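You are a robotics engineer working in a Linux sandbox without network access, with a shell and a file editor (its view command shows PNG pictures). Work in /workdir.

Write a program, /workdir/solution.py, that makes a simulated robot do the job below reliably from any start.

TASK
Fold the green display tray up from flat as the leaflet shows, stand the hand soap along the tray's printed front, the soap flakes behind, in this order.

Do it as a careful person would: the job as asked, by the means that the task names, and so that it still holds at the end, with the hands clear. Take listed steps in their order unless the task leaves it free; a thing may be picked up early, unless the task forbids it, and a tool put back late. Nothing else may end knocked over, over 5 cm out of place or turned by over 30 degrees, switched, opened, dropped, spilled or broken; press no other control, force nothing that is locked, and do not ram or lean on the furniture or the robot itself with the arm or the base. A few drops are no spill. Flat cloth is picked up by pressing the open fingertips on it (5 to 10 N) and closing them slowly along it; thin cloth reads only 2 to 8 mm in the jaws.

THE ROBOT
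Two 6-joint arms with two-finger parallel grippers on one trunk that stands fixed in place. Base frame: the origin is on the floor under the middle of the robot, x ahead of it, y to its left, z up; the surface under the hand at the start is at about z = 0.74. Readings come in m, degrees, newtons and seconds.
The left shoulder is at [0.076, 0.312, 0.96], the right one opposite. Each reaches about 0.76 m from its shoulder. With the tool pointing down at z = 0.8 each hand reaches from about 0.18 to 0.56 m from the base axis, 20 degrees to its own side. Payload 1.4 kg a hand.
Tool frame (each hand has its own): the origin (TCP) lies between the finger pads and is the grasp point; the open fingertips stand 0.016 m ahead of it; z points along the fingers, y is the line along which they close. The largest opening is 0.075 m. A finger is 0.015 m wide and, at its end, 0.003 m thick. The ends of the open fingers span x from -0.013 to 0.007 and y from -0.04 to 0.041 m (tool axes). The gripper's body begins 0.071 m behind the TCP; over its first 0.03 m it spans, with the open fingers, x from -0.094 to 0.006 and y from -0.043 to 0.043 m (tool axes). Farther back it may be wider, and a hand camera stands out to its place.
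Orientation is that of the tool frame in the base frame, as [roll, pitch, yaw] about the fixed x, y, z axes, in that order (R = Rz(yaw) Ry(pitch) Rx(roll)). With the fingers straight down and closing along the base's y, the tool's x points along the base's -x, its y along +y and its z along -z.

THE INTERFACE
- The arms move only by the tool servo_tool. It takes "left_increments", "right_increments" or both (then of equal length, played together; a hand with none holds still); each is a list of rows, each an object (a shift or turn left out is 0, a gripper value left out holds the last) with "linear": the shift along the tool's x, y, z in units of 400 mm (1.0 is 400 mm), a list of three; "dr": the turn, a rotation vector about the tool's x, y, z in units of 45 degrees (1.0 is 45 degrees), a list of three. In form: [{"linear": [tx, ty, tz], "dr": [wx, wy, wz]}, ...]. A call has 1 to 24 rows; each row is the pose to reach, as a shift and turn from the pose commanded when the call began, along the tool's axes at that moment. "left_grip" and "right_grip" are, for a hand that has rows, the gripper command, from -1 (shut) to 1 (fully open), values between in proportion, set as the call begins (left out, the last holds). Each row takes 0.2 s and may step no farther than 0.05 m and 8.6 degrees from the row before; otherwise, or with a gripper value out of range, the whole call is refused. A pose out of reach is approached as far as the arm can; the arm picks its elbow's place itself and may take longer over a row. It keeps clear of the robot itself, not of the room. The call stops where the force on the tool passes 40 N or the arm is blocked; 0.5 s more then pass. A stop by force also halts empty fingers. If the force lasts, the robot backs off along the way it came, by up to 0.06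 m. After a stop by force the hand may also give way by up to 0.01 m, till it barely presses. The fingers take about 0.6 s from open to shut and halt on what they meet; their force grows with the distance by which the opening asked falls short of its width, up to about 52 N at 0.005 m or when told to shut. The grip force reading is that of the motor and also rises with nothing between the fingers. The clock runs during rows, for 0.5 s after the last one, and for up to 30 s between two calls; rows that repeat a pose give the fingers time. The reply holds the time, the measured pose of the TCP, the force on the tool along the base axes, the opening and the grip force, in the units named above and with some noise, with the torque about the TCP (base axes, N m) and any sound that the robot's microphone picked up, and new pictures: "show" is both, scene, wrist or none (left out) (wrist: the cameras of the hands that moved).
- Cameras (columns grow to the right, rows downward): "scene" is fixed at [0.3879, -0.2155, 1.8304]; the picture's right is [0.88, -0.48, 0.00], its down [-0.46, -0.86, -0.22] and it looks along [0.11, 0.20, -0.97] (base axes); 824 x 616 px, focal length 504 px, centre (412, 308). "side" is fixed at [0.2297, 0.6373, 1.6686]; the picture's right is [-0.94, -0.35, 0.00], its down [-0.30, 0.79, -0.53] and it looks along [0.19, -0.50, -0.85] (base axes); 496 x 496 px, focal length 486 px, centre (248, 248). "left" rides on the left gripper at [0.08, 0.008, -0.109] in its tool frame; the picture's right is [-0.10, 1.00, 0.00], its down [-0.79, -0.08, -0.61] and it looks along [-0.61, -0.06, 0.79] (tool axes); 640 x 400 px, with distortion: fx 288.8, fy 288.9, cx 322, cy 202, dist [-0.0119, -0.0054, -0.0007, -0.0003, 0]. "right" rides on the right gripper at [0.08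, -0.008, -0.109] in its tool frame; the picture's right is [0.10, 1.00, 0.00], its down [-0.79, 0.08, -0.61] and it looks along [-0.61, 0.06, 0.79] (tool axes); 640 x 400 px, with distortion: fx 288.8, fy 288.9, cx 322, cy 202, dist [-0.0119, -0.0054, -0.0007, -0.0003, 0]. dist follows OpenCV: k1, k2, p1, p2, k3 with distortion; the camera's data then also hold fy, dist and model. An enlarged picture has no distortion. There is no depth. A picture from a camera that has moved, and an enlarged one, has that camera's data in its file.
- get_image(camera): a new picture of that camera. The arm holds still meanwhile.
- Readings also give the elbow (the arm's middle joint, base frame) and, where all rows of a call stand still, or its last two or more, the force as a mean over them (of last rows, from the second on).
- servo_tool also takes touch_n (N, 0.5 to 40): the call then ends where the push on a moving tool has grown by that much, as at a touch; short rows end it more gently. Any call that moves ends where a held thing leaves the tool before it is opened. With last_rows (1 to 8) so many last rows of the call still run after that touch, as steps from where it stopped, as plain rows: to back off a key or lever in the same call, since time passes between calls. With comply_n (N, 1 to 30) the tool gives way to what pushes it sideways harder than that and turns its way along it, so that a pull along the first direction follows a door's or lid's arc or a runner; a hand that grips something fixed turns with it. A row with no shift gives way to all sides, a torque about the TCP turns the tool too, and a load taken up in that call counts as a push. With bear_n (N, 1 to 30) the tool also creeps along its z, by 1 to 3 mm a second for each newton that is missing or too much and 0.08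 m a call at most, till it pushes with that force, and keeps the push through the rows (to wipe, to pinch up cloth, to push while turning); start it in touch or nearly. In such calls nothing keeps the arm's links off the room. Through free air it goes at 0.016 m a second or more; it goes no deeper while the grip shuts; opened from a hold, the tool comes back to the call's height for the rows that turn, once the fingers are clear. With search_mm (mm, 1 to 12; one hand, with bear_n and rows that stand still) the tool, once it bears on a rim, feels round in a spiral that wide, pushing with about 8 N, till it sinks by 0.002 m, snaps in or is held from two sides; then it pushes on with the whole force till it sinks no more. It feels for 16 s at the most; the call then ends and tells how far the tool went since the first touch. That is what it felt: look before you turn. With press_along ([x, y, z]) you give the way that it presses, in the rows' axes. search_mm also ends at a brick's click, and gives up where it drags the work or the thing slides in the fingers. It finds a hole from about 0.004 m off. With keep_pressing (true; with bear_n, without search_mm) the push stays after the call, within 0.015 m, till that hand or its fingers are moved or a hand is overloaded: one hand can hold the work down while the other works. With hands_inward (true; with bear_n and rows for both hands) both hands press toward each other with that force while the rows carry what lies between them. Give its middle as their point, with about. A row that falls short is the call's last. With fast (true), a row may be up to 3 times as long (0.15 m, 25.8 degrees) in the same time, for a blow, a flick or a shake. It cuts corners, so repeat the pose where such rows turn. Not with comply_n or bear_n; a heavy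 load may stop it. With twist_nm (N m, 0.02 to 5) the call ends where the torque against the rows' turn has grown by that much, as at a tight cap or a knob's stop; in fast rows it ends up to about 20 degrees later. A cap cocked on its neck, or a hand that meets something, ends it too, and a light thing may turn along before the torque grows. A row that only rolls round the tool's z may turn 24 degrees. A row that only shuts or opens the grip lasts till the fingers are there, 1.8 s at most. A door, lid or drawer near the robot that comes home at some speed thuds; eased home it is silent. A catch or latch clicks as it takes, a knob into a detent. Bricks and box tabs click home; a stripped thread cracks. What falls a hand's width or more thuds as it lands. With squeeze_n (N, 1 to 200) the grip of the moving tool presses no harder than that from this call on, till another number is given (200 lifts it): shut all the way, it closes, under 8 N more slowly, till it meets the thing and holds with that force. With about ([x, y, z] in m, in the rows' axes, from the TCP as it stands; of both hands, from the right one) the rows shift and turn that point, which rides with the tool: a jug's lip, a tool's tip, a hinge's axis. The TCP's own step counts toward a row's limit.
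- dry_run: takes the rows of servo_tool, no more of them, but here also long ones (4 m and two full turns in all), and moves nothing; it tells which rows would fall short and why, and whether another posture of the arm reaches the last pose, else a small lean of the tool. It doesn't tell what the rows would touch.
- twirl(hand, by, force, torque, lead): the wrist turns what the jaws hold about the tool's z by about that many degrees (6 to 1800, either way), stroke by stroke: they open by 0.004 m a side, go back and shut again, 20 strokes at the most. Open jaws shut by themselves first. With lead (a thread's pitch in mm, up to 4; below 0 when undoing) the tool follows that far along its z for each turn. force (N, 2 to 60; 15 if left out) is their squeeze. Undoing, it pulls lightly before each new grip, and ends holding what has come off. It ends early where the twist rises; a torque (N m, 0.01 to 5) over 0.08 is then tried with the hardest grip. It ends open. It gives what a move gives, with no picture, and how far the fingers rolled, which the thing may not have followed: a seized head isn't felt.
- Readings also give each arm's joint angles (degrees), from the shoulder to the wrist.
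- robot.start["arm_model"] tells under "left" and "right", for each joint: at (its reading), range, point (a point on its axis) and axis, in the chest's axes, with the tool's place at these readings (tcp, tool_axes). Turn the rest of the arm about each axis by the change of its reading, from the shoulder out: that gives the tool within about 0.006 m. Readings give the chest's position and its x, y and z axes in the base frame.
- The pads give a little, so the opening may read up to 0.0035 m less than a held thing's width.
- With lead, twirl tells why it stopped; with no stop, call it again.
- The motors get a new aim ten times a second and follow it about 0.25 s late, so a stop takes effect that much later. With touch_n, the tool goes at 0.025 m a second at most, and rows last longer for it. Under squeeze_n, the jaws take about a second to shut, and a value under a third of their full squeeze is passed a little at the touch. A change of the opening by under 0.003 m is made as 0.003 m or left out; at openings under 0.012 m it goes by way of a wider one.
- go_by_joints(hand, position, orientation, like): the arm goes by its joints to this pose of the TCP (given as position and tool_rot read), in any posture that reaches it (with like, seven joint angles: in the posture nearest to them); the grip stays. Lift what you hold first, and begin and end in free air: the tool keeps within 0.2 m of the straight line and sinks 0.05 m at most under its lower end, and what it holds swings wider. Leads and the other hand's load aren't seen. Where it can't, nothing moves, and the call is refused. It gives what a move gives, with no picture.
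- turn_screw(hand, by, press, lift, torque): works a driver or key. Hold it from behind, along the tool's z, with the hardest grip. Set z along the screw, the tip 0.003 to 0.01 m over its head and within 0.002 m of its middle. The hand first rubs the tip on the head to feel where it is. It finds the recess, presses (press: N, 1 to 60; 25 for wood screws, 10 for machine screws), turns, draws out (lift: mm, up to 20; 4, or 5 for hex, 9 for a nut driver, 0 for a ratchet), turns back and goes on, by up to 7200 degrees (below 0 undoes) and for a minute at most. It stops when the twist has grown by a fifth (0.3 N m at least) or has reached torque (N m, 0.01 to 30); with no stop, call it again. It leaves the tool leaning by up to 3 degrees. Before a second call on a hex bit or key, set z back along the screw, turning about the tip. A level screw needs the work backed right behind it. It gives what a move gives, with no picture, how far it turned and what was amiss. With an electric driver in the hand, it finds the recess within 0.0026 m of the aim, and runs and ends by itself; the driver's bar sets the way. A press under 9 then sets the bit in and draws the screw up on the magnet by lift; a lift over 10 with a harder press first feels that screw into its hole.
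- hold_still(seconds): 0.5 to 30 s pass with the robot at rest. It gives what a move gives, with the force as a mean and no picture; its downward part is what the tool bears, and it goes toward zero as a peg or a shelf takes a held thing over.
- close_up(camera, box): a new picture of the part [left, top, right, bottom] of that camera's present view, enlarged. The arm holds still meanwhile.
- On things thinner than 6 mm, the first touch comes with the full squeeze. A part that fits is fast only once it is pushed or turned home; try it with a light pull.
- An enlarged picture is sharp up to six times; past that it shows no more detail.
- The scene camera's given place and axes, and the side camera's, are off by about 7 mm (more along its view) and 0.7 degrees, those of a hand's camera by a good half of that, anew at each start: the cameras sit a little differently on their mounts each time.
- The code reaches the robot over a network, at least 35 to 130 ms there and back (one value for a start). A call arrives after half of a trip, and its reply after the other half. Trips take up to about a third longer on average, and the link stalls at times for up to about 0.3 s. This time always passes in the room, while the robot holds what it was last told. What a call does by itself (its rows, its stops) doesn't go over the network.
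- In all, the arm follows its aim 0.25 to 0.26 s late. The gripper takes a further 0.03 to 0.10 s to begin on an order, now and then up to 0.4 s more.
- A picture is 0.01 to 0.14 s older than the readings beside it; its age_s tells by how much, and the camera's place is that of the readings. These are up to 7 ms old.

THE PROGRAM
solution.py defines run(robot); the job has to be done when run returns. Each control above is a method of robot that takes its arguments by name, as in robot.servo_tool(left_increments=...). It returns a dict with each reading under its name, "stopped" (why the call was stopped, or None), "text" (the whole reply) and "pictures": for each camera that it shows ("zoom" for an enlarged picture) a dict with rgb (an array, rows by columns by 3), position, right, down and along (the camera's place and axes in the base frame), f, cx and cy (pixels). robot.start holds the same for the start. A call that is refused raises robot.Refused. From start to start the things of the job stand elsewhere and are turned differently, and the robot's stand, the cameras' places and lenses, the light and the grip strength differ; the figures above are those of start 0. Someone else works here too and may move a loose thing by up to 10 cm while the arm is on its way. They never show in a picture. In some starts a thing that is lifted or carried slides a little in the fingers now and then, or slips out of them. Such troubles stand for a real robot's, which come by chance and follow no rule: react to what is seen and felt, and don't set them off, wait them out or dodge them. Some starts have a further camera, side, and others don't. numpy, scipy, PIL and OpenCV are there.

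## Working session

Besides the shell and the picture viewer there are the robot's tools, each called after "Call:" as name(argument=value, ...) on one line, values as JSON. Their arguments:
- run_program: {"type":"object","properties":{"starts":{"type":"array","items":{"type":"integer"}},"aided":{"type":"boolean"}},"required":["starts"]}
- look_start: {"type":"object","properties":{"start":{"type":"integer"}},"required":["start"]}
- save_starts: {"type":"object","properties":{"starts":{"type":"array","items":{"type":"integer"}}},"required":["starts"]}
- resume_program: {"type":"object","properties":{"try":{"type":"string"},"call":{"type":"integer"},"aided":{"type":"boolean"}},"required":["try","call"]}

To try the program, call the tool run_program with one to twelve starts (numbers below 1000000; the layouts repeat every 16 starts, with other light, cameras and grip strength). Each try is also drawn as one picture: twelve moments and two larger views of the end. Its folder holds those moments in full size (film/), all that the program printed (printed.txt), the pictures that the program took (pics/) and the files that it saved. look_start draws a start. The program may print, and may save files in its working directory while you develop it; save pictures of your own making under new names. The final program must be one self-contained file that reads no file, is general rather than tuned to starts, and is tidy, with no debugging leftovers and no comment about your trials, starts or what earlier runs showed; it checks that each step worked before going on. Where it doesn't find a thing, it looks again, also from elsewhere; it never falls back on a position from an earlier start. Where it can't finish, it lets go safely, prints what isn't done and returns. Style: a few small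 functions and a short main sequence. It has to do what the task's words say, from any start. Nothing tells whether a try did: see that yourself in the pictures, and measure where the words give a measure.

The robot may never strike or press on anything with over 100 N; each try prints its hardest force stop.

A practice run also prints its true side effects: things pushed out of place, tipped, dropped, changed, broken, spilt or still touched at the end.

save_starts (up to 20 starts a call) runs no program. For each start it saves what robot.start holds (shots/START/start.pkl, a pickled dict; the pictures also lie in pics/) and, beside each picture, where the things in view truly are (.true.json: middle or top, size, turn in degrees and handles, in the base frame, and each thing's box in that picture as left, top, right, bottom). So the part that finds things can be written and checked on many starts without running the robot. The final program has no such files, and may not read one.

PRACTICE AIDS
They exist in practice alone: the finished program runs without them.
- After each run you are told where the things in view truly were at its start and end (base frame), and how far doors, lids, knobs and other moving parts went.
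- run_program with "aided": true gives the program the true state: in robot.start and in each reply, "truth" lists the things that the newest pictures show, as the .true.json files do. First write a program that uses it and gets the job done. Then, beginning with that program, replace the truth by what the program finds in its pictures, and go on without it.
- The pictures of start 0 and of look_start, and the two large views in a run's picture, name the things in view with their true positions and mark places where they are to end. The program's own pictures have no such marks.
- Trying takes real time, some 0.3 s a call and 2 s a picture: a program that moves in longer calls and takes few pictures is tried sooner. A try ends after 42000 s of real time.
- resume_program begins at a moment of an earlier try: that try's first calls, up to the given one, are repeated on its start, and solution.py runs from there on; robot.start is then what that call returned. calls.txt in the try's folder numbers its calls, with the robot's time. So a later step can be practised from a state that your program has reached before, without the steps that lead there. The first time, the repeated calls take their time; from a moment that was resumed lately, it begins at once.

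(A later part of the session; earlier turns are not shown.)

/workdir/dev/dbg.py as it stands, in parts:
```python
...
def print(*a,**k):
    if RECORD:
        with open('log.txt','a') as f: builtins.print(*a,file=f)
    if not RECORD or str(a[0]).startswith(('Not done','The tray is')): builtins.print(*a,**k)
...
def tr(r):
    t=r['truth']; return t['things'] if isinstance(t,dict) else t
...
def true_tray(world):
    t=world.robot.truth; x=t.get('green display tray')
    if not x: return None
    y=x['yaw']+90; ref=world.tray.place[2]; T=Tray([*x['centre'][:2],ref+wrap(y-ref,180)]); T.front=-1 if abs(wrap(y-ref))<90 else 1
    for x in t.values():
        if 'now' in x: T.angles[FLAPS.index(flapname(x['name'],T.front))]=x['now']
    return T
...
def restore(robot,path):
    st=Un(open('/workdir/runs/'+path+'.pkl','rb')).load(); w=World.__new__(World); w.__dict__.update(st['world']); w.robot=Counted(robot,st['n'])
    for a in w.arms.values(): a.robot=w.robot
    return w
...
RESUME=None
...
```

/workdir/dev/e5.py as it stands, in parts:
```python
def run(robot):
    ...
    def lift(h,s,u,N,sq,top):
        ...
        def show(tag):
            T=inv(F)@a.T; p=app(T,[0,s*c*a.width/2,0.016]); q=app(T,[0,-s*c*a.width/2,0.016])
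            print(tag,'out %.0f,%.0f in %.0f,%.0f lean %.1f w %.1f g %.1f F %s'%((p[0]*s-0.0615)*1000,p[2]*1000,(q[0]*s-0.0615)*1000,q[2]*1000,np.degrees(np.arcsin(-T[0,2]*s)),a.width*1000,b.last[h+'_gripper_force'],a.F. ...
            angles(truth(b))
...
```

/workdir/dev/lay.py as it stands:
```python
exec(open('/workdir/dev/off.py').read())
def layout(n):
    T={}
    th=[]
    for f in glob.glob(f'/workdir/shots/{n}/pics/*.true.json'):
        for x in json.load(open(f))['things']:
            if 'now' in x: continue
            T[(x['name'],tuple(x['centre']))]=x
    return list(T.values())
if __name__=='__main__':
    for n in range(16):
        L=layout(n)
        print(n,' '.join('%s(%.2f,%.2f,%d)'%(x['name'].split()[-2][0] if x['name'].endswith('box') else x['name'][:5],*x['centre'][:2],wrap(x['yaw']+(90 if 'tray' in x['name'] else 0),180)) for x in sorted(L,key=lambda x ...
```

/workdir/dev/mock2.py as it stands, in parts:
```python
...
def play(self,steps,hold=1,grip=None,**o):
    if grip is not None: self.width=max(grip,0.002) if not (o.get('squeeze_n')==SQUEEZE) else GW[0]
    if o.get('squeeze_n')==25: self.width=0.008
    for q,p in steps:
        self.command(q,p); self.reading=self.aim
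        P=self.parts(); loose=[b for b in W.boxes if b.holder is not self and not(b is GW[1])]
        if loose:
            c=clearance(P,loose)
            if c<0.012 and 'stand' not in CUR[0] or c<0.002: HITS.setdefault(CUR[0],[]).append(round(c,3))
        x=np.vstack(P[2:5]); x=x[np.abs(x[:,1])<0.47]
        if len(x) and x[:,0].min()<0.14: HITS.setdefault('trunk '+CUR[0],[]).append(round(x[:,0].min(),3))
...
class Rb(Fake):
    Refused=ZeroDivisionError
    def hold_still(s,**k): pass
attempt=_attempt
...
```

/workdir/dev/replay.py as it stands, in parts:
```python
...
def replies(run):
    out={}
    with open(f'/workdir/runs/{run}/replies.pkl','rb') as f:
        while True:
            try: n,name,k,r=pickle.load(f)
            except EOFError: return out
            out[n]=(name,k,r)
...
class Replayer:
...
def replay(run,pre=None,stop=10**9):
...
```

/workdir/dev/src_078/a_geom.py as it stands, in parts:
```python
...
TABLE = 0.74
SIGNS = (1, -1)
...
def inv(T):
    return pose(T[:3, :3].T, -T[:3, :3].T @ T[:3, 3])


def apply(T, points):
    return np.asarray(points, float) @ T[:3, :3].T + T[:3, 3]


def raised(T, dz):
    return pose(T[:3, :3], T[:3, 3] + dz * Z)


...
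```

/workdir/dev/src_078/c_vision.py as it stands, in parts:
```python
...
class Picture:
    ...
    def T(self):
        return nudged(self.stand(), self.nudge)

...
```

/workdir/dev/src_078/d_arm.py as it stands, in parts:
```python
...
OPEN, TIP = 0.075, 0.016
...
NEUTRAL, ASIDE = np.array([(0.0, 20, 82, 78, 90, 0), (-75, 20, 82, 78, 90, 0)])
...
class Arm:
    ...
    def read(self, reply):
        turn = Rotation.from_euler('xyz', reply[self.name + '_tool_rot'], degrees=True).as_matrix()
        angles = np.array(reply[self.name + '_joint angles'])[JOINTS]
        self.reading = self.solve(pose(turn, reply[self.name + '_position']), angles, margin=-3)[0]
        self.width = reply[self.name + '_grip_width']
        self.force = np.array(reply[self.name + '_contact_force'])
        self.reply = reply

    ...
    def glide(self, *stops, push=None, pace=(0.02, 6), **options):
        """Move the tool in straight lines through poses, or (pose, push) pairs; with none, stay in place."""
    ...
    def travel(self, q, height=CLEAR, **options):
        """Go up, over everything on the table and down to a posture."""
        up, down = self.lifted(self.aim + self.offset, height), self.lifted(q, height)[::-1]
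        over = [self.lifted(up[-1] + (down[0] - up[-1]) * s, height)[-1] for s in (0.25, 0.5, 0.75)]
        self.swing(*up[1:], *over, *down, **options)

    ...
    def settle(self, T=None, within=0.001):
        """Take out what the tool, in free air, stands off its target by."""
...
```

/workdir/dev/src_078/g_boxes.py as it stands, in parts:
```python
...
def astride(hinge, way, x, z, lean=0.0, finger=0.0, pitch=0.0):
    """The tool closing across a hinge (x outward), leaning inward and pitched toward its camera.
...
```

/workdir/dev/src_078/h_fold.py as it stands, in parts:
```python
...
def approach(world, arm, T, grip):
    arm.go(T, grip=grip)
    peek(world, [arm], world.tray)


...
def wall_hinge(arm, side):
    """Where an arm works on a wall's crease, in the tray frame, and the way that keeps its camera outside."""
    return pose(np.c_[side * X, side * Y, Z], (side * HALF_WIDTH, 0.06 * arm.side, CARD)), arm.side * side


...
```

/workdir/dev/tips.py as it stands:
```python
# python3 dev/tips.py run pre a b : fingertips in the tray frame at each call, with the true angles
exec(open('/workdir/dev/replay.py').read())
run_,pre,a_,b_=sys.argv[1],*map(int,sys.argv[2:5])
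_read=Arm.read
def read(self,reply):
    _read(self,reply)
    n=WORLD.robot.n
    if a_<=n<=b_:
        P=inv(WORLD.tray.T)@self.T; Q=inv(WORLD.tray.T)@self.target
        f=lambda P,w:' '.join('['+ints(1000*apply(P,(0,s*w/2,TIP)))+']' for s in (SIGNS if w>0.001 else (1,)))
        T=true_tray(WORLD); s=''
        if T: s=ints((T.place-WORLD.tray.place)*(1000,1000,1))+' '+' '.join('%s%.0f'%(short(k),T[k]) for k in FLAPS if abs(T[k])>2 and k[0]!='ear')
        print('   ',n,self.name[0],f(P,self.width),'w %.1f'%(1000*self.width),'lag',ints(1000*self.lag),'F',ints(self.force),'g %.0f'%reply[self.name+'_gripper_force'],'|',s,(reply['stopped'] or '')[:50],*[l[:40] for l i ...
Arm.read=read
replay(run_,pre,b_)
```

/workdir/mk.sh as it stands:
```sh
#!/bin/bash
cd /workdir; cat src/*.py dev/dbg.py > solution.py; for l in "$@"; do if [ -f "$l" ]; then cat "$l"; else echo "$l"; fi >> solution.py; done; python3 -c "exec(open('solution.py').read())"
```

```bash
cd /workdir && cat dev/off.py dev/pk.py; python3 dev/lay.py; ls runs/079_start45 | head -30
```

```text
import pickle,json,sys,time,glob,os
for f in sorted(glob.glob('/workdir/src/*.py')): exec(open(f).read())
exec(open('/workdir/dev/dbg.py').read())
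RECORD=False
class Fake:
    def __init__(s,n): s.start=pickle.load(open(f'/workdir/shots/{n}/start.pkl','rb'))
def offarms(n=9):
    r=Fake(n); arms={h:Arm(r,SIDE[h]) for h in HANDS}
    for a in arms.values(): a.reading=a.aim=a.solve(pose(DOWN,[0.33,0.3*a.side,0.97]),a.q,100)[0]
    return arms
def load(path):
    d=json.load(open(path[:-4]+'.json')); d['rgb']=cv2.imread(path)[:,:,::-1]; return Picture(d)
def data(n):
    D=pickle.load(open(sorted(glob.glob(f'/workdir/runs/*_start{n}/data.pkl'))[-1],'rb'))
    class R: start=D['start']
    return D,{h:Arm(R,SIDE[h]) for h in HANDS}
def sheet(ims,cols,scale,out='/workdir/v/a.png'):
    h=max(i.shape[0] for i in ims); w=max(i.shape[1] for i in ims)
    ims=[np.pad(np.asarray(i).clip(0,255).astype(np.uint8),((0,h-i.shape[0]),(0,w-i.shape[1]),(0,0))) for i in ims]
    ims+=[ims[0]*0]*(-len(ims)%cols)
    M=np.vstack([np.hstack(ims[k:k+cols]) for k in range(0,len(ims),cols)])
    cv2.imwrite(out,cv2.resize(M,None,fx=scale,fy=scale,interpolation=cv2.INTER_AREA)[...,::-1])
STARTS=(1,3,5,6,7,10,12,13)
def pic_of(v,arms,block=True):
    if v['cam'] not in arms: return Picture(v['pic'])
    a=arms[v['cam']]; a.reading,a.width=v['reading'],v['width']; p=a.picture(v['pic']); p.arm=a; p.v=v
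    if block:
        p=p.without(a.parts()[:3])
    return p
def draw(p,v,things,reach=3):
    im=np.array(v['pic']['rgb']).copy(); im[p.blocked>0]//=2
    for t in things:
        pts,n=t.outline(p)
        if not len(n): continue
        px=p.pixels(pts()); f,iv=find_steps(p,t.kind,px,n,reach)
        for q,e in zip(px[iv],f[iv]): cv2.circle(im,(int(round(q[0])),int(round(q[1]))),1,(255,255,0) if abs(e)<1.5 else (255,0,0),-1)
    return im
def scatter(series,xl,yl,size=(700,600),grid=(0.05,0.05)):
    im=np.full((size[1],size[0],3),255,np.uint8)
    fx=lambda x:((np.asarray(x)-xl[0])/(xl[1]-xl[0])*size[0]).astype(int); fy=lambda y:((yl[1]-np.asarray(y))/(yl[1]-yl[0])*size[1]).astype(int)
    for x in np.arange(np.ceil(xl[0]/grid[0])*grid[0],xl[1],grid[0]): cv2.line(im,(int(fx(x)),0),(int(fx(x)),size[1]),(210,210,210)); cv2.putText(im,'%.3g'%round(x,6),(int(fx(x)),size[1]-4),0,0.4,(0,0,0))
    for y in np.arange(np.ceil(yl[0]/grid[1])*grid[1],yl[1],grid[1]): cv2.line(im,(0,int(fy(y))),(size[0],int(fy(y))),(210,210,210)); cv2.putText(im,'%.3g'%round(y,6),(0,int(fy(y))),0,0.4,(0,0,0))
    for x,y,c in series:
        u,v=fx(x),fy(y); ok=(u>=0)&(u<size[0])&(v>=0)&(v<size[1]); im[v[ok],u[ok]]=c
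    return im
# python3 dev/pk.py run pre call,call...   -> draws the peeks at these calls after the fit
exec(open('/workdir/dev/replay.py').read())
run_,pre,calls=sys.argv[1],int(sys.argv[2]),eval('['+sys.argv[3]+']'); IMS=[]
_fit2=fit
def fit(sightings,unknowns,reaches):
    s=_fit2(sightings,unknowns,reaches)
    n=WORLD.robot.n
    if n in calls and len({id(p.levels) for p,t in sightings})==1:
        p=sightings[0][0]; IMS.append(show(run_,n,p,[t for _,t in sightings],5))
    return s
replay(run_,pre,max(calls)); sheet(IMS,2,1.0 if len(IMS)>1 else 2)
0 green(0.48,0.01,-30) s(0.68,0.29,11) s(0.48,0.30,-78) s(0.46,0.45,28) f(0.41,-0.28,-74) f(0.63,-0.31,-27)
1 green(0.29,0.05,-48) s(0.24,0.42,76) s(0.33,0.28,-4) s(0.53,0.37,-4) f(0.22,-0.22,-6) f(0.42,-0.24,-35)
2 green(0.40,-0.09,-44) s(0.37,0.27,-84) s(0.57,0.32,49) s(0.27,0.35,47) f(0.31,-0.49,79) f(0.43,-0.39,-40)
3 green(0.45,-0.14,-38) s(0.33,0.13,2) s(0.49,0.32,-72) s(0.41,0.24,5) f(0.55,-0.44,55) f(0.33,-0.47,17)
4 green(0.47,0.00,-7) s(0.30,0.24,67) s(0.48,0.29,35) s(0.28,0.13,69) f(0.36,-0.47,-25) f(0.48,-0.44,72)
5 green(0.48,0.10,-5) s(0.56,0.49,-2) s(0.67,0.39,81) s(0.62,0.28,4) f(0.45,-0.26,82) f(0.70,-0.20,-83)
6 green(0.42,0.01,12) s(0.40,0.41,17) s(0.35,0.31,-81) s(0.60,0.11,-87) f(0.31,-0.31,38) f(0.44,-0.34,2)
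7 green(0.41,-0.09,3) s(0.29,0.23,80) s(0.39,0.28,0) s(0.54,0.24,36) f(0.33,-0.37,8) f(0.55,-0.31,-80)
8 green(0.49,-0.07,-1) s(0.33,0.37,-32) s(0.49,0.28,-84) s(0.34,0.17,-36) f(0.32,-0.26,5) f(0.49,-0.41,71)
9 green(0.36,0.04,7) s(0.30,0.45,45) s(0.44,0.37,-19) s(0.54,0.29,-22) f(0.42,-0.27,-70) f(0.53,-0.17,6)
10 green(0.35,0.00,15) s(0.45,0.44,-80) s(0.26,0.31,17) s(0.41,0.23,-67) f(0.56,-0.04,62) f(0.33,-0.32,36)
11 green(0.45,-0.10,-18) s(0.42,0.41,22) s(0.54,0.29,42) s(0.64,0.24,-10) f(0.34,-0.39,41) f(0.49,-0.37,-52)
12 green(0.45,-0.10,17) s(0.42,0.28,-45) s(0.55,0.21,27) s(0.56,0.12,-78) f(0.48,-0.51,-36) f(0.54,-0.37,-57)
13 green(0.46,0.06,66) s(0.63,0.33,54) s(0.40,0.35,-80) s(0.52,0.29,26) f(0.39,-0.25,-40) f(0.71,-0.39,78)
14 green(0.36,0.01,7) s(0.28,0.32,-69) s(0.41,0.31,-35) s(0.57,0.06,57) f(0.42,-0.35,19) f(0.51,-0.21,78)
15 green(0.51,0.07,7) s(0.41,0.36,-51) s(0.72,0.38,63) s(0.56,0.34,-78) f(0.40,-0.23,6) f(0.57,-0.24,60)
c007.png
c010.png
c012.png
c014.png
c017.png
c019.png
c021.png
c023.png
c025.png
c027.png
c029.png
c031.png
c033.png
c035.png
c037.png
c041.png
c043.png
c047.png
c049.png
c053.png
c054.png
c055.png
c060.png
c068.png
c074.png
c082.png
c088.png
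c096.png
c1002.png
c1018.png
```

```bash
cd /workdir && python3 dev/tips.py 079_start45 109 133 150 2>&1 | grep -v "^  box" | cut -c1-220; python3 dev/tips.py 079_start45 517 546 560 2>&1 | grep -v "^  box"| cut -c1-220;  python3 dev/tips.py 079_start45 656 680 698 2>&1 | grep -v "^  box"| cut -c1-220
```

```text
  there soap [0.6356 0.312 ] 0.0 14
    134 r [-308,-67,274] [-324,-140,275] w 75.0 lag 0,2,1 F -4,-2,-4 g 0 | 2,8,1  
[109] 2s 0.421,0.020,67 err -2,-8,-0.8
== raise the near wall
    136 r [-609,-53,229] [-674,-15,228] w 75.0 lag 61,23,9 F -1,0,1 g 0 | 2,8,1  
    137 r [-663,-15,218] [-709,44,218] w 75.0 lag 0,0,-1 F 0,0,3 g 0 | 2,8,1  
    138 l [-44,64,76] [-119,65,75] w 75.0 lag -4,2,-2 F 0,0,2 g 0 | 2,8,1  
  pk 139 l 0.97 tip 0,1,-1 T -4,-2,0
    140 l [-52,62,14] [-120,61,12] w 67.9 lag 0,4,-1 F -1,3,2 g 0 | 6,10,1  
    141 l [-55,60,14] [-123,60,12] w 67.9 lag 0,1,-1 F -4,5,1 g 0 | 6,10,1  
    142 l [-55,61,0] [-122,61,-3] w 67.9 lag -1,1,-4 F 1,0,8 g 0 | 6,10,1  
    143 l [-60,59,0] [-111,59,-2] w 50.6 lag 1,-1,-3 F 4,-6,4 g 0 | 8,13,1  
    144 l [-60,60,-2] [-111,59,-4] w 50.6 lag 0,-1,-5 F 0,-6,18 g 0 | 8,13,1  
    145 l [-60,60,-2] [-110,60,-4] w 49.7 lag 0,0,-5 F -1,-4,18 g 12 | 8,13,1  
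    146 l [-58,61,-3] [-86,60,23] w 38.6 lag 1,5,-11 F 0,-2,22 g 0 | 8,13,1  
    147 l [-58,61,-3] [-86,60,23] w 38.6 lag 1,5,-11 F 0,-1,23 g 0 | 8,13,1  
    149 l [-60,60,-1] [-133,60,11] w 74.3 lag -4,-9,-3 F -4,3,14 g 0 | 8,13,1  
    150 l [-50,62,13] [-125,62,11] w 74.7 lag -3,0,-2 F 1,1,-4 g 0 | 8,13,1  
stop 151
  there soap [0.6383 0.315 ] 0.0 23
[517] 3s 0.417,0.015,66 err -2,-8,-1.4 W-2/4
== raise the near wall
    546 l [-47,63,74] [-122,63,73] w 75.0 lag -4,-1,-5 F 0,0,3 g 0 | 2,8,1 W-4 
  pk 547 l 0.98 tip 0,1,-1 T -4,-2,0
    548 l [-51,62,12] [-119,62,8] w 68.1 lag 0,5,-4 F -3,5,1 g 0 | 6,9,1 W-4 
    549 l [-55,57,14] [-123,57,11] w 68.1 lag 3,-1,-1 F 0,0,-2 g 0 | 6,9,1 W-4 
    550 l [-54,62,13] [-122,62,10] w 68.1 lag -1,2,-3 F 5,-5,-2 g 0 | 6,9,1 W-4 
    551 l [-52,60,13] [-120,60,10] w 68.1 lag 1,3,-2 F -2,1,-3 g 0 | 6,9,1 W-4 
    552 l [-53,59,0] [-121,59,-3] w 67.9 lag 2,2,-4 F -2,1,9 g 0 | 6,9,1 W-4 
    553 l [-60,58,0] [-111,58,-1] w 51.1 lag 1,-2,-3 F 4,-7,4 g 1 | 8,12,0 W-4 
    554 l [-60,59,-2] [-111,59,-3] w 51.1 lag 1,-1,-5 F 1,-5,19 g 2 | 8,12,0 W-4 
    555 l [-60,59,-2] [-111,59,-3] w 50.4 lag 1,-1,-5 F 1,-4,18 g 12 | 8,12,0 W-4 
    556 l [-57,59,-3] [-93,60,31] w 49.2 lag 1,2,-7 F -1,-3,23 g 13 | 8,12,0 W-47 
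    557 l [-57,59,-3] [-93,60,31] w 49.2 lag 1,2,-7 F -1,-3,24 g 14 | 8,12,0 W-47 
    559 l [-59,59,-1] [-132,59,11] w 74.5 lag -3,-9,-3 F -3,2,15 g 0 | 8,12,0 W-22 
    560 l [-48,58,13] [-123,59,9] w 75.0 lag 2,0,-3 F 1,-2,-3 g 0 | 8,12,0 W-22 
stop 561
  there soap [0.6383 0.3151] 0.45117188 34
    680 r [-221,-207,273] [-200,-279,274] w 75.0 lag -1,1,-1 F -3,-1,-4 g 0 | 2,8,1 W-81 
[656] 3s 0.405,0.009,39 err -2,-8,-1.1 W-81/81
== raise the far wall
    682 r [-493,-337,230] [-568,-334,229] w 75.0 lag 60,23,10 F -1,0,3 g 0 | 2,8,1 W-81 
    683 r [-559,-330,221] [-628,-299,221] w 75.0 lag -2,0,2 F 1,0,4 g 0 | 2,8,1 W-81 
    684 l [118,60,81] [43,60,80] w 74.5 lag -1,0,2 F 0,0,3 g 0 | 2,8,1 W-81 
  pk 685 l 0.99 tip 0,0,0 T -1,0,0
    686 l [126,62,15] [58,61,17] w 67.6 lag 1,3,2 F -1,0,2 g 0 | 2,8,1 W-81 
    687 l [125,58,15] [57,58,17] w 67.6 lag 2,0,2 F -8,4,2 g 0 | 2,8,1 W-81 
    688 l [126,59,15] [58,59,17] w 67.6 lag 2,1,2 F -5,2,1 g 0 | 2,8,1 W-81 
    689 l [126,60,15] [58,60,17] w 67.6 lag 2,1,2 F -6,3,2 g 0 | 2,8,1 W-81 
    690 l [124,63,-3] [57,63,-1] w 67.4 lag -1,3,-4 F -1,1,8 g 0 | 2,8,1 W-81 
    691 l [111,61,-2] [60,61,0] w 51.3 lag 0,2,-3 F 7,-2,2 g 4 | 3,9,1 W-81 
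    692 l [111,62,-4] [60,62,-2] w 51.3 lag -1,2,-5 F 4,-1,17 g 3 | 3,9,1 W-81 
    693 l [111,62,-4] [60,62,-2] w 50.4 lag -1,2,-5 F 3,0,16 g 11 | 3,9,1 W-81 
    694 l [88,63,26] [59,64,-2] w 39.6 lag -5,0,-9 F 0,-1,24 g 0 | 3,9,1 W-81 
    695 l [88,63,26] [59,64,-1] w 39.6 lag -5,0,-9 F 0,-1,24 g 0 | 3,9,1 W-81 
    697 l [133,62,11] [60,63,-1] w 74.1 lag 6,8,-3 F -3,2,15 g 0 | 3,9,1 W-81 
    698 l [128,63,14] [54,62,16] w 74.5 lag 2,4,1 F 1,0,-4 g 0 | 3,9,1 W-81 
stop 699
```

```bash
cd /workdir && cat > dev/strokes.py <<'E'
exec(open('/workdir/dev/replay.py').read())
for run_ in sys.argv[1:]:
    if not os.path.exists(f'/workdir/runs/{run_}/replies.pkl'): continue
    R=replies(run_); rb=Replayer(run_,0,0); print(run_)
    pres=sorted(int(os.path.basename(p)[3:-4]) for p in glob.glob(f'/workdir/runs/{run_}/pre*.pkl'))
    for n,(nm,k,r) in R.items():
        if k.get('squeeze_n')!=14: continue
        h='left' if 'left_increments' in k else 'right'
        try: w=restore(rb,f'{run_}/pre{max(p for p in pres if p<n)}')
        except Exception as e: continue
        a=w.arms[SIDE[h]]; a.offset=a.usual_offset
        def ang(m): return {x['name'][19:]:x['now'] for x in tr(R[m][2]) if 'now' in x}
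        m=n+1
        while R[m][0]!='hold_still' and m<n+5: m+=1
        A0,A1=ang(n-1),ang(m); f=max(A0,key=lambda f:A1.get(f,0)-A0[f])
        out=[]
        for j in (n-2,n-1,n):
            a.read(R[j][2]); P=[apply(a.T,(0,s*a.width/2,TIP))[2]-TABLE for s in SIGNS]; out.append('z %4.1f %4.1f w%.1f F%2.0f g%2.0f|'%(*(1000*np.array(P)),1000*a.width,a.force[2],R[j][2][h+'_gripper_force']))
        print(' ',n,h[0],'%-10s'%f[:10],'%3.0f>%3.0f>%3.0f>%3.0f'%(A0[f],ang(n).get(f,0),A1[f],ang(m+2).get(f,0)),*out,'w%.1f'%(1000*R[m][2][h+'_grip_width']),'STOP' if any(R[j][2].get('stopped') for j in range(n-1,m+2)) else '')
E
python3 dev/strokes.py 079_start19 079_start32 079_start37 079_start45 072_start28 073_start28 074_start29 075_start29 076_start29 077_start29; ls runs/07[1-8]*/replies.pkl
```

```text
079_start19
  420 r back wall    1>  1> 47> 22 z -0.4  1.1 w50.4 F 5 g 4| z -3.0 -1.7 w50.1 F21 g 4| z -3.0 -1.7 w49.8 F20 g14| w49.3 
  535 r back wall   22> 22> 70> 39 z -0.7  1.1 w49.6 F 5 g 1| z -3.1 -1.5 w49.6 F19 g 2| z -3.0 -1.5 w48.4 F19 g10| w44.5 
  774 r front wall   0>  0> 46> 21 z -0.1 -2.5 w50.7 F 3 g 3| z -3.5 -5.8 w50.7 F17 g 3| z -3.5 -5.7 w50.1 F17 g13| w49.6 
  890 r front wall  22> 22> 71> 38 z  0.1 -2.5 w51.2 F 2 g 3| z -3.0 -5.6 w51.0 F17 g 3| z -3.2 -5.6 w49.8 F17 g 8| w44.8 
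079_start32
  127 r front wall   0>  0> 37> 15 z -1.2  0.4 w50.8 F 8 g 3| z -3.7 -2.5 w50.8 F22 g 3| z -3.7 -2.5 w50.5 F23 g14| w48.8 
  148 r front wall  16> 16> 54> 28 z -1.4  0.1 w50.8 F 8 g 1| z -3.6 -2.3 w50.8 F24 g 1| z -3.7 -2.2 w50.5 F24 g14| w47.9 
  167 r front wall  28> 28> 68> 37 z -1.5  0.2 w50.2 F 8 g 1| z -3.9 -2.4 w50.2 F23 g 1| z -3.9 -2.3 w49.8 F24 g14| w42.6 
  210 r back wall    0>  0> 47> 21 z -0.8 -3.1 w50.8 F 4 g 2| z -3.8 -6.1 w50.8 F17 g 2| z -3.8 -6.0 w50.2 F18 g14| w49.5 
  230 r back wall   22> 22> 70> 37 z -0.5 -3.0 w50.5 F 3 g 2| z -3.2 -5.5 w50.5 F16 g 3| z -3.3 -5.4 w49.2 F17 g 9| w45.2 
  359 l left inner   0>  0> 39> 15 z -3.3 -1.1 w49.8 F 6 g 4| z -5.6 -3.5 w49.8 F20 g 4| z -5.6 -3.6 w49.5 F20 g14| w44.9 
079_start37
  126 r front wall   0>  0> 28> 10 z -1.0  0.3 w51.1 F 7 g 1| z -3.4 -2.7 w51.1 F21 g 1| z -3.4 -2.7 w50.3 F22 g13| w49.5 
  147 r front wall  10> 10> 39> 18 z -1.1  0.3 w51.9 F 7 g 1| z -3.3 -2.5 w51.9 F22 g 0| z -3.3 -2.5 w51.5 F22 g13| w49.5 
  167 r front wall  19> 19> 48> 24 z -0.9  0.3 w49.5 F 7 g 2| z -3.4 -2.6 w49.5 F21 g 1| z -3.4 -2.6 w49.1 F22 g14| w47.6 
079_start45
  145 l left front   0>  0>  0>  0 z  1.1 -0.7 w50.6 F 4 g 0| z -1.0 -2.9 w50.6 F18 g 0| z -1.0 -2.9 w49.7 F18 g12| w38.6 
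  186 l left front   0>  0>  0>  0 z  1.2 -0.7 w50.8 F 5 g 0| z -1.2 -3.0 w50.8 F18 g 0| z -1.2 -3.0 w50.4 F17 g12| w61.2 STOP
  279 l right oute   0>  0>  0>  0 z  1.2 -0.5 w51.1 F 4 g 0| z -1.1 -2.8 w51.1 F17 g 0| z -1.2 -2.7 w50.1 F18 g11| w40.0 
  328 l left front   0>  0>  0>  0 z  1.0 -0.6 w50.1 F 4 g 3| z -1.0 -2.6 w50.1 F18 g 2| z -1.0 -2.6 w49.9 F18 g14| w37.7 
  377 l left front   0>  0>  0>  0 z  1.1 -0.6 w50.6 F 4 g 2| z -1.1 -2.9 w50.6 F18 g 2| z -1.2 -2.9 w50.1 F18 g14| w38.4 
  419 l left front   0>  0>  0>  0 z  1.1 -0.7 w51.1 F 4 g 0| z -1.2 -3.0 w51.1 F18 g 0| z -1.2 -3.0 w50.4 F17 g12| w40.0 
  512 l front wall   1>  1>  4>  4 z  1.1 -0.5 w50.6 F 4 g 2| z -1.1 -2.7 w50.6 F18 g 2| z -1.1 -2.7 w50.4 F18 g14| w38.2 
  555 l front wall   4>  4> 47> 22 z  1.2 -0.4 w51.1 F 4 g 1| z -1.0 -2.6 w51.1 F19 g 2| z -0.9 -2.5 w50.4 F18 g12| w49.2 
  602 l front wall  23> 24> 72> 40 z  1.3 -0.6 w51.3 F 2 g 2| z -0.5 -2.4 w51.1 F17 g 2| z -1.1 -2.4 w46.9 F18 g 9| w44.4 
  693 l back wall    0>  0>  0>  0 z -2.6 -0.3 w51.3 F 2 g 4| z -4.5 -2.4 w51.3 F17 g 3| z -4.4 -2.3 w50.4 F16 g11| w39.6 
  740 l left back    0>  0>  0>  0 z -2.4 -0.2 w52.2 F 2 g 2| z -4.2 -2.2 w52.2 F16 g 3| z -4.5 -2.6 w51.1 F16 g10| w39.3 
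  785 l left outer   0>  0>  0>  0 z -2.4 -0.4 w50.1 F 3 g 1| z -4.0 -2.1 w50.1 F17 g 0| z -4.1 -2.1 w49.9 F16 g13| w40.0 
  827 l back wall    0>  0>  0>  0 z -2.2 -0.2 w50.4 F 1 g 0| z -4.1 -2.2 w50.4 F16 g 1| z -4.1 -2.2 w49.9 F17 g14| w39.8 
  874 l left outer   0>  0>  0>  0 z -2.0 -0.1 w49.2 F 2 g 0| z -3.9 -2.0 w49.2 F16 g 0| z -4.0 -2.1 w48.8 F16 g12| w38.6 
  921 l left back    0>  0>  0>  0 z -2.8 -0.7 w51.3 F 3 g 2| z -4.8 -2.7 w51.3 F18 g 2| z -4.7 -2.7 w50.1 F17 g10| w39.6 
  963 l back wall    0>  0>  0>  0 z -2.6 -0.5 w51.3 F 3 g 2| z -4.4 -2.5 w51.3 F18 g 2| z -4.4 -2.5 w50.8 F17 g13| w37.7 
  1009 l left outer   0>  0>  0>  0 z -2.4 -0.4 w50.8 F 3 g 2| z -4.6 -2.6 w50.8 F16 g 2| z -4.3 -2.4 w49.9 F17 g11| w39.6 
  1053 l left back    0>  0>  0>  0 z -2.6 -0.4 w51.1 F 3 g 3| z -4.5 -2.5 w51.1 F15 g 2| z -4.2 -2.3 w49.9 F17 g10| w39.6 
  1095 l left back    0>  0>  0>  0 z -2.4 -0.4 w51.3 F 3 g 2| z -4.4 -2.6 w51.3 F15 g 2| z -4.4 -2.6 w50.4 F17 g10| w40.3 
  1142 l left back    0>  0>  0>  0 z -2.3 -0.5 w50.6 F 3 g 3| z -4.4 -2.6 w50.6 F16 g 4| z -4.4 -2.6 w50.1 F16 g14| w40.3 
  1189 l left outer   0>  0>  0>  0 z -2.2 -0.4 w49.5 F 3 g 0| z -4.2 -2.4 w49.5 F16 g 0| z -4.1 -2.3 w48.8 F18 g12| w38.2 
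  1230 l left back    0>  0>  0>  0 z -2.3 -0.3 w50.8 F 3 g 2| z -4.5 -2.5 w50.6 F18 g 3| z -4.3 -2.5 w49.9 F18 g11| w40.7 
  1277 l left back    0>  0>  0>  0 z -2.4 -0.4 w51.5 F 2 g 4| z -4.4 -2.4 w51.5 F17 g 3| z -4.5 -2.5 w51.1 F17 g13| w39.8 
runs/071_start16/replies.pkl
runs/071_start17/replies.pkl
runs/071_start21/replies.pkl
runs/071_start23/replies.pkl
runs/071_start28/replies.pkl
runs/071_start29/replies.pkl
```

```bash
cd /workdir && du -sh runs/* | sort -h | tail -14; df -h /workdir | tail -1; du -sh runs/079_start45/*/ ; cat dev/x24.py | head -60; grep -n "def stroke" -A22 dev/src_060/h_fold.py
```

```text
22M	runs/060_start13
24M	runs/060_start1
24M	runs/060_start10
24M	runs/060_start12
24M	runs/060_start3
24M	runs/060_start6
24M	runs/060_start7
65M	runs/071_start21
69M	runs/079_start37
82M	runs/071_start28
90M	runs/079_start32
100M	runs/071_start29
314M	runs/079_start45
318M	runs/079_start19
/dev/vda        252G  3.1G   79G   4% /
2.4M	runs/079_start45/film/
152M	runs/079_start45/pics/
def viewing(point,facing,tilt,distance):
    f=np.array([cosd(facing),sind(facing),0]); R=rot(np.cross(Z,f),tilt-18)@np.c_[f,np.cross(f,Z),-Z]
    return pose(R,point+distance*(sind(tilt)*f+cosd(tilt)*Z)-R@(0.08,0,-0.109))
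def run(robot):
    arms={h:Arm(robot,h) for h in HANDS}; arms['left'].other,arms['right'].other=arms['right'],arms['left']
    D=dict(start={k:v for k,v in robot.start.items() if k!='truth'},views=[])
    def shot(tag,cam,**k):
        r=robot.get_image(camera=cam); a=arms.get(cam)
        D['views'].append(dict(tag=tag,cam=cam,pic=r['pictures'][cam],truth=tr(r),reading=a and a.reading,width=a and a.width,heading=a and a.heading,**k)); return r
    def aside(a): a.travel(np.array([-75,20,82,78,90,0.]),0.21)
    for a in arms.values(): a.get_in_step(); aside(a); print(a.T[:3,3]); shot('aside',a.name)
    t=tr(shot('scene','scene'))
    if 'side' in robot.start['pictures']: shot('scene','side')
    tray=Tray(true_place(t)); c=tray.T[:3,3]
    boxes=[Box('soap' if 'hand' in x['name'] else 'flakes',[*x['centre'][:2],x['yaw']]) for x in t if x['name'].endswith('box')]
    for a in arms.values():
        s=a.side
        for facing,tilt,d,dy in ((100,45,0.4,0),(140,40,0.4,0.03),(170,22,0.34,0.08),(100,22,0.33,0.08),(60,35,0.38,0.05)):
            T=viewing(c+s*dy*Y,facing*s,tilt,d); q,m=a.solve(T,a.solve(pose(DOWN,[0.33,0.25*s,0.95]),a.q,100)[0],100,margin=3,lever=0.05)
            T=a.chain(q)[0]; print(a.name,facing,q.round(0),round(m,3),T[:3,3])
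            if T[2,3]<0.92 or T[0,3]>0.52: continue
            a.travel(q,0.19); shot('tray',a.name)
        for b in boxes:
            if (b.place[1]>0)!=(s>0): continue
            for g in grasps(b):
                T=b.T@g; q,m=a.solve(raised(T,0.085 if b.kind=='flakes' else 0.12),a.solve(pose(DOWN,[0.33,0.25*s,0.95]),a.q,100)[0],80,margin=3)
                if m<1e-3 and apply(a.chain(q)[0],-0.185*Z)[0]>0.2:
                    a.travel(q); shot('over',a.name,box=b.place)
                    a.glide(raised(T,0.05)); shot('near',a.name,box=b.place); break
        aside(a)
    pickle.dump(D,open('data.pkl','wb'))grep: dev/src_060/h_fold.py: No such file or directory
```

```bash
cd /workdir && rm -rf runs/079_start*/pics runs/0[0-7]*_start*/pics; for s in 45 19; do for f in runs/079_start$s/c*.png; do n=$(basename $f .png); n=${n#c}; n=$((10#$n)); if [ $n -gt 700 ] || { [ $s = 19 ] && [ $n -gt 200 ]; }; then rm $f; fi; done; done; du -sh runs; ls dev/src_060; grep -n "def stroke" -A24 dev/src_060/*fold*.py; cat dev/e6.py | head -50
```

```text
792M	runs
a_geom.py
b_blank.py
c_vision.py
d_arm.py
e_tray.py
f_fold.py
g_boxes.py
20:def stroke(arm, hinge, way, span, top, show=lambda tag: None):
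21-    """Pin the card with one fingertip, catch the flap's edge with the other and rock the hand to bend the crease."""
22-    inset = OPEN - span - 0.007
23-
24-    def at(lean, width=OPEN, lift=0.0):
25-        return astride(hinge, way, -inset, lift, lean, -width / 2)
26-
27-    arm.settle(at(-2, lift=0.012), 0.002)
28-    arm.contact = np.array([0, -way * 0.018, TIP])
29-    arm.glide(at(-2), (at(-2), -17 * Z), pace=(0.004, 6))
30-    arm.glide(at(-2, span + inset - 0.003), hold=3, grip=span + inset - 0.003, squeeze_n=22); show('sq')
31-    arm.glide(at(0, arm.width), at(4, arm.width), at(top, arm.width - 0.003), pace=(0.02, 2), grip=0.04, squeeze_n=11)
32-    arm.robot.hold_still(seconds=5); show('top')
33-    arm.glide(at(8), push=-14 * Z, pace=(0.02, 4), grip=OPEN, squeeze_n=200)
34-    arm.glide((at(-2), -3 * Z), (at(-2, lift=0.012), 0))
35-    arm.contact = TIP * Z
36-
37-
38-def let_go(arm, height=0.04):
39-    arm.glide(arm.T, push=0, grip=0.05, squeeze_n=200, hold=2)
40-    arm.glide(arm.target @ pose(p=-height * Z))
41-
42-
43-def most_lean(arm, at, limit):
44-    """The largest lean, up to a limit of either sign, for which the arm reaches at(lean) clear of the trunk."""
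S={'left':1,'right':-1}
L=0.052
cosd=lambda t:np.cos(np.radians(t)); sind=lambda t:np.sin(np.radians(t))
def grip(h,w): return {h+'_grip':float(np.clip(2*w/0.075-1,-1,1))}
def part(t,name):
    return ([x['now'] for x in t if x['name'].endswith(name)]+[None])[0]
def stroke(b,h,H,Rh,i,top,th0,wend=0.02,N=21,sq=14,L=0.052):
    """H: frame at the hinge, x outward, z up from the card's top."""
    a=b.arm[h]; sg=np.sign(Rh[0,1])
    def at(phi,w,z=0):
        R=rot(Y,-phi)@Rh
        return H@pose(R,np.array([-i,0,z])-R@[0,-sg*w/2,0.016])
    def show(tag):
        T=inv(H)@a.T; p=app(T,[0,sg*a.width/2,0.016]); q=app(T,[0,-sg*a.width/2,0.016])
        print(' ',tag,'out %.0f,%.0f in %.0f,%.0f phi %.1f w %.1f g %.1f'%(p[0]*1000,p[2]*1000,q[0]*1000,q[2]*1000,np.degrees(np.arcsin(T[0,2])),a.width*1000,b.last[h+'_gripper_force']),end=' ')
        angles(truth(b))
    glide(b,h,[(at(-2,0.075,0.012),0)],show='wrist',**grip(h,0.075))
    glide(b,h,[(at(-2,0.075),0),(at(-2,0.075),-N*Z)],step=0.004)
    w=L*cosd(th0)+i
    glide(b,h,[(at(-2,w),-N*Z)],hold=5,squeeze_n=sq,**grip(h,wend)); show('sq')
    for phi in (top/3,top*2/3,top):
        glide(b,h,[(at(phi,a.width-0.002),-N*Z)],astep=2.5); show('%.0f'%phi)
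    glide(b,h,[(at(top,a.width),-N*Z)],hold=2); show('end')
    glide(b,h,[(at(top,a.width),-8*Z)])
    glide(b,h,[(at(top/2,0.075),-8*Z)],astep=4,squeeze_n=200,**grip(h,0.075))
    glide(b,h,[(at(-2,0.075),-3*Z),(at(-2,0.075,0.012),0)],show='wrist')
    return at
def run(robot):
    b=Bot(robot)
    for h in HANDS: b.sync(h,pose(DOWN,[0.3,0.3*S[h],0.97]))
    def wall(h,s,u,name,top,pitch):
        c=S[h]; th=0
        for k in range(6):
            F=tray_frame(truth(b))
            H=F@pose(np.c_[s*X,s*Y,Z],[s*0.0615,u,0.003])
            Rh=H[:3,:3].T@F[:3,:3]@rot(X,-pitch*c)@np.c_[c*Y,c*X,-Z]
            if k==0: b.go(h,H@pose(Rh,[0.02,0,0.11]),**grip(h,0.075))
            i=min(0.045,0.075-L*cosd(th)-0.007)
            print('stroke',k,'i',round(i,3))
            at=stroke(b,h,H,Rh,i,20 if k==0 else top,th)
            th=part(truth(b),name) or th+15
            if th>70: break
        glide(b,h,[(at(-2,0.075,0.1),0)],show='both')
        b.go(h,pose(DOWN,[0.3,0.3*S[h],0.97]))
        angles(truth(b))
    wall('right',-1,-0.03,'front wall',30,12)
    wall('left',1,0.03,'back wall',32,3)
```

```bash
cd /workdir && cat > dev/x30.py <<'E'
def probe(world,arm,side,bias,lean0=-2,sq=14,push=20,cy=0.012,x=-0.002,rock=13,gap=0.0505,pitch=0):
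    tray=world.tray; tray.place[:]=true_tray(world).place+bias
    frame,way=wall_hinge(arm,side); hinge=tray.T@frame
    def at(lean,width=gap,x=x): return astride(hinge,way,x,0,lean,-width/2,pitch)
    def st():
        P=inv(hinge)@arm.T; i,o=[apply(P,(0,s*way*arm.width/2,TIP))*1000 for s in (-1,1)]
        return 'i%.1f,%.1f o%.1f w%.1f g%.0f A%.1f|'%(i[0],i[2],o[2]-i[2],1000*arm.width,arm.reply[arm.name+'_gripper_force'],true_tray(world)['wall',side])
    before,after=at(-2,0.068,x-0.004),at(-2,OPEN,-0.012); out=[]
    arm.glide(raised(before,0.012),grip=0.068); arm.settle(within=0.002)
    arm.contact=np.array([0,-way*cy,TIP])
    arm.glide(before,(before,-6*Z),pace=(0.004,6))
    arm.glide(at(lean0),hold=4,grip=gap,squeeze_n=30)
    arm.glide(push=-push*Z)
    arm.glide(hold=5,grip=0.04,squeeze_n=sq); out.append(st())
    arm.glide(at(-2+rock),pace=(0.02,2)); out.append(st())
    arm.read(arm.robot.hold_still(seconds=3)); out.append(st())
    arm.glide(at(0,OPEN,-0.012),push=-14*Z,pace=(0.02,4),grip=OPEN,squeeze_n=200)
    arm.glide((after,-3*Z),(raised(after,0.012),0)); arm.contact=TIP*Z
    return out
def run(robot):
    world=restore(robot,RESUME); arm=world.arms[1]; tray=world.tray
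    for a in world.arms.values(): a.offset[:]=a.usual_offset
    world.arms[-1].travel(ASIDE)
    tray.place[:]=true_tray(world).place+(-0.002,-0.008,-0.8)
    frame,way=wall_hinge(arm,-1)
    approach(world,arm,astride(tray.T@frame,way,0.02,0.075),grip=OPEN)
    bias=tray.place-true_tray(world).place; print(bias)
    for k in TESTS:
        try: print(k,*probe(world,arm,-1,bias,**k))
        except Trouble as t: print(k,'TROUBLE',str(t)[:60]); arm.contact=TIP*Z; arm.glide(raised(arm.T,0.02),push=0,grip=OPEN,squeeze_n=200)
TESTS=[{},dict(lean0=-4),dict(lean0=-6),dict(lean0=-4,sq=22),dict(lean0=-4,sq=9),dict(sq=9),dict(sq=22),dict(lean0=-4,x=-0.006),dict(cy=0),dict(cy=-0.012),dict(lean0=-4,push=12)]
E
./mk.sh "RESUME='079_start45/pre109'" dev/x30.py
```

```text
(no output)
```

Call:
resume_program(try="079_start45", call=109, aided=true)

```text
start 45: the program ran to its end; ended at 512 s after 116 calls; force stops 0; side effects: none; picture: runs/082_start45/film.png
truly, at the start (base frame, m): green display tray middle [0.462, 0.059, 0.741], turned -24.0 degrees; hand soap box middle [0.631, 0.325, 0.78], turned 54.0 degrees; hand soap box middle [0.399, 0.346, 0.78], turned -80.0 degrees; hand soap box middle [0.516, 0.289, 0.78], turned -154.0 degrees; soap flakes box middle [0.387, -0.251, 0.802], turned 140.0 degrees; soap flakes box middle [0.711, -0.387, 0.802], turned 78.0 degrees; green display tray front wall middle [0.426, -0.022, 0.741], turned to 0.0 degrees (shut 90.0, open 0.0); green display tray left front ear middle [0.306, 0.034, 0.741], turned to 0.0 degrees (shut 90.0, open 0.0); green display tray left outer wall middle [0.339, 0.114, 0.741], turned to 0.0 degrees (shut 90.0, open 0.0); green display tray left wall top middle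 [0.311, 0.126, 0.741], turned to -0.0 degrees (shut 90.0, open 0.0); green display tray right front ear middle [0.547, -0.074, 0.741], turned to 0.0 degrees (shut 90.0, open 0.0); green display tray left inner wall middle [0.285, 0.138, 0.741], turned to -0.0 degrees (shut 90.0, open 0.0); green display tray right outer wall middle [0.585, 0.003, 0.741], turned to 0.0 degrees (shut 90.0, open 0.0); green display tray left back ear middle [0.377, 0.192, 0.741], turned to 0.0 degrees (shut 90.0, open 0.0); green display tray back wall middle [0.498, 0.139, 0.741], turned to 0.0 degrees (shut 90.0, open 0.0); green display tray right wall top middle [0.612, -0.009, 0.741], turned to 0.0 degrees (shut 90.0, open 0.0)
truly, at the end (base frame, m): green display tray middle [0.46, 0.068, 0.741], turned -30.0 degrees; hand soap box middle [0.631, 0.325, 0.78], turned 54.0 degrees; hand soap box middle [0.395, 0.524, 0.78], turned -146.0 degrees; hand soap box middle [0.502, 0.517, 0.78], turned -153.0 degrees; soap flakes box middle [0.397, -0.527, 0.802], turned 145.0 degrees; soap flakes box middle [0.711, -0.387, 0.802], turned 78.0 degrees; green display tray front wall middle [0.416, -0.009, 0.742], turned to 0.0 degrees (shut 90.0, open 0.0); green display tray left front ear middle [0.302, 0.058, 0.742], turned to 0.3 degrees (shut 90.0, open 0.0); green display tray left outer wall middle [0.343, 0.135, 0.742], turned to 0.1 degrees (shut 90.0, open 0.0); green display tray left wall top middle [0.317, 0.15, 0.742], turned to -0.0 degrees (shut 90.0, open 0.0); green display tray left inner wall middle [0.291, 0.164, 0.742], turned to -0.0 degrees (shut 90.0, open 0.0); green display tray right front ear middle [0.531, -0.073, 0.742], turned to 0.1 degrees (shut 90.0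, open 0.0); green display tray back wall middle [0.504, 0.144, 0.742], turned to 0.3 degrees (shut 90.0, open 0.0); green display tray left back ear middle [0.388, 0.209, 0.742], turned to 0.0 degrees (shut 90.0, open 0.0); green display tray right outer wall middle [0.577, 0.001, 0.742], turned to 0.1 degrees (shut 90.0, open 0.0); green display tray right wall top middle [0.603, -0.014, 0.742], turned to -0.0 degrees (shut 90.0, open 0.0)
truly, parts that move: green display tray front wall turns from 90 (shut) to 0 (open) degrees: 0 at the start, 0 to 12.7 on the way, 0 at the end; green display tray left front ear turns from 90 (shut) to 0 (open) degrees: 0 at the start, 0 to 0.3 on the way, 0.3 at the end; green display tray left outer wall turns from 90 (shut) to 0 (open) degrees: 0 at the start, 0 to 0.2 on the way, 0.1 at the end; green display tray left wall top turns from 90 (shut) to 0 (open) degrees: -0 at the start, -0 to -0 on the way, -0 at the end; green display tray right front ear turns from 90 (shut) to 0 (open) degrees: 0 at the start, 0 to 0.2 on the way, 0.1 at the end; green display tray left inner wall turns from 90 (shut) to 0 (open) degrees: -0 at the start, -0 to -0 on the way, -0 at the end; green display tray right outer wall turns from 90 (shut) to 0 (open) degrees: 0 at the start, 0 to 0.1 on the way, 0.1 at the end; green display tray left back ear turns from 90 (shut) to 0 (open) degrees: 0 at the start, 0 to 0 on the way, 0 at the end
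```

```bash
cd /workdir && cat runs/080*/log.txt
```

```text
cat: 'runs/080*/log.txt': No such file or directory
```

```bash
cd /workdir && ls runs | tail -4; cat runs/082*/log.txt
```

```text
079_start32
079_start37
079_start45
082_start45
  pk 112 l 0.97 tip 1,2,-1 T -5,-2,0
[-0.0066 -0.0104 -1.0074]
{} i-3.1,-4.7 o-2.3 w50.1 g12 A0.3| i-4.3,-4.6 o7.8 w50.1 g12 A11.9| i-4.3,-4.6 o7.9 w50.1 g12 A11.9|
{'lean0': -4} i1.3,-5.3 o-3.1 w49.5 g11 A0.1| i-1.8,-4.2 o8.2 w49.5 g11 A12.7| i-1.8,-4.1 o8.3 w49.5 g11 A12.7|
{'lean0': -6} i10.7,-5.0 o-3.0 w41.4 g7 A0.1| i7.8,-4.5 o7.6 w39.6 g0 A0.1| i7.7,-4.6 o7.8 w39.6 g0 A0.1|
{'lean0': -4, 'sq': 22} i3.0,-5.0 o-3.0 w46.2 g18 A0.2| i0.3,-3.7 o7.5 w46.0 g20 A12.6| i0.3,-3.6 o7.6 w46.0 g19 A12.6|
{'lean0': -4, 'sq': 9} i1.6,-4.9 o-3.1 w49.2 g10 A0.2| i-1.5,-4.1 o7.9 w49.2 g8 A12.6| i-1.5,-4.0 o8.0 w49.2 g9 A12.6|
{'sq': 9} i-0.8,-4.3 o-2.2 w48.8 g7 A0.1| i-1.7,-4.5 o6.8 w41.4 g0 A0.1| i-1.8,-4.5 o6.8 w41.4 g0 A0.1|
{'sq': 22} i-1.2,-4.5 o-2.3 w49.9 g19 A0.2| i-2.5,-4.5 o7.8 w49.9 g18 A11.6| i-2.5,-4.4 o7.9 w49.9 g19 A11.7|
{'lean0': -4, 'x': -0.006} i-2.0,-5.0 o-3.1 w49.5 g11 A0.1| i-4.1,-4.5 o7.9 w49.5 g10 A12.6| i-4.1,-4.5 o8.1 w49.5 g10 A12.6|
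{'cy': 0} i-3.4,-4.5 o-2.6 w49.7 g15 A0.1| i-4.4,-4.5 o7.0 w49.7 g14 A11.1| i-4.5,-4.6 o7.1 w49.7 g15 A11.3|
{'cy': -0.012} i-2.3,-4.5 o-2.7 w48.8 g9 A0.1| i-3.8,-4.3 o6.2 w48.8 g8 A10.5| i-3.9,-4.3 o6.3 w48.8 g9 A10.6|
{'lean0': -4, 'push': 12} i2.9,-4.0 o-3.0 w46.5 g10 A0.1| i2.5,-3.5 o7.5 w40.7 g0 A-0.0| i2.6,-3.5 o7.6 w40.7 g0 A-0.0|
```

```bash
cd /workdir && ls runs/079_start45 | grep -v "^c[0-9]\|^pre"; python3 - <<'E'
exec(open('/workdir/dev/replay.py').read())
R=replies('079_start45')
print(R[146][2]['text'][:1500]); print(R[146][2].keys())
E
```

```text
calls.txt
film
film.png
log.txt
printed.txt
replies.pkl
solution.py
start.pkl
time_s: 362.5
left_position: [0.3435, -0.0063, 0.7683]
left_tool_rot: [-136.5, -1.3, 160.0]
left_contact_force: [0.5, -1.6, 22.4]
left_torque: [0.33, -0.11, 0.09]
left_grip_width: 0.0386
left_gripper_force: 0.1
left_joint angles: [30.4, 50.7, 0.0, 94.3, 26.5, 47.1, 14.2]
left_elbow: [0.254, 0.1869, 1.127]
right_position: [0.153, -0.6144, 0.9753]
right_tool_rot: [179.5, 2.1, 105.4]
right_contact_force: [0.3, 0.5, 0.6]
right_torque: [0.06, -0.04, 0.07]
right_grip_width: 0.075
right_gripper_force: 0.1
right_joint angles: [-73.9, 20.2, 0.0, 81.5, 76.3, 89.5, 0.7]
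right_elbow: [0.0908, -0.407, 1.208]
left joints allow a turn about the tool's z of: [130.0, -110.0]
chest position: [-0.0002, -0.0001, 0.9599]
chest axes: [[1.0, 0.0, 0.0002], [0.0, 1.0, 0.0], [-0.0002, 0.0, 1.0]]
dict_keys(['stopped', 'text', 'time_s', 'left_position', 'left_tool_rot', 'left_contact_force', 'left_torque', 'left_grip_width', 'left_gripper_force', 'left_joint angles', 'left_elbow', 'right_position', 'right_tool_rot', 'right_contact_force', 'right_torque', 'right_grip_width', 'right_gripper_force', 'right_joint angles', 'right_elbow', "left joints allow a turn about the tool's z of", 'chest position', 'chest axes', 'truth', 'pictures'])
```

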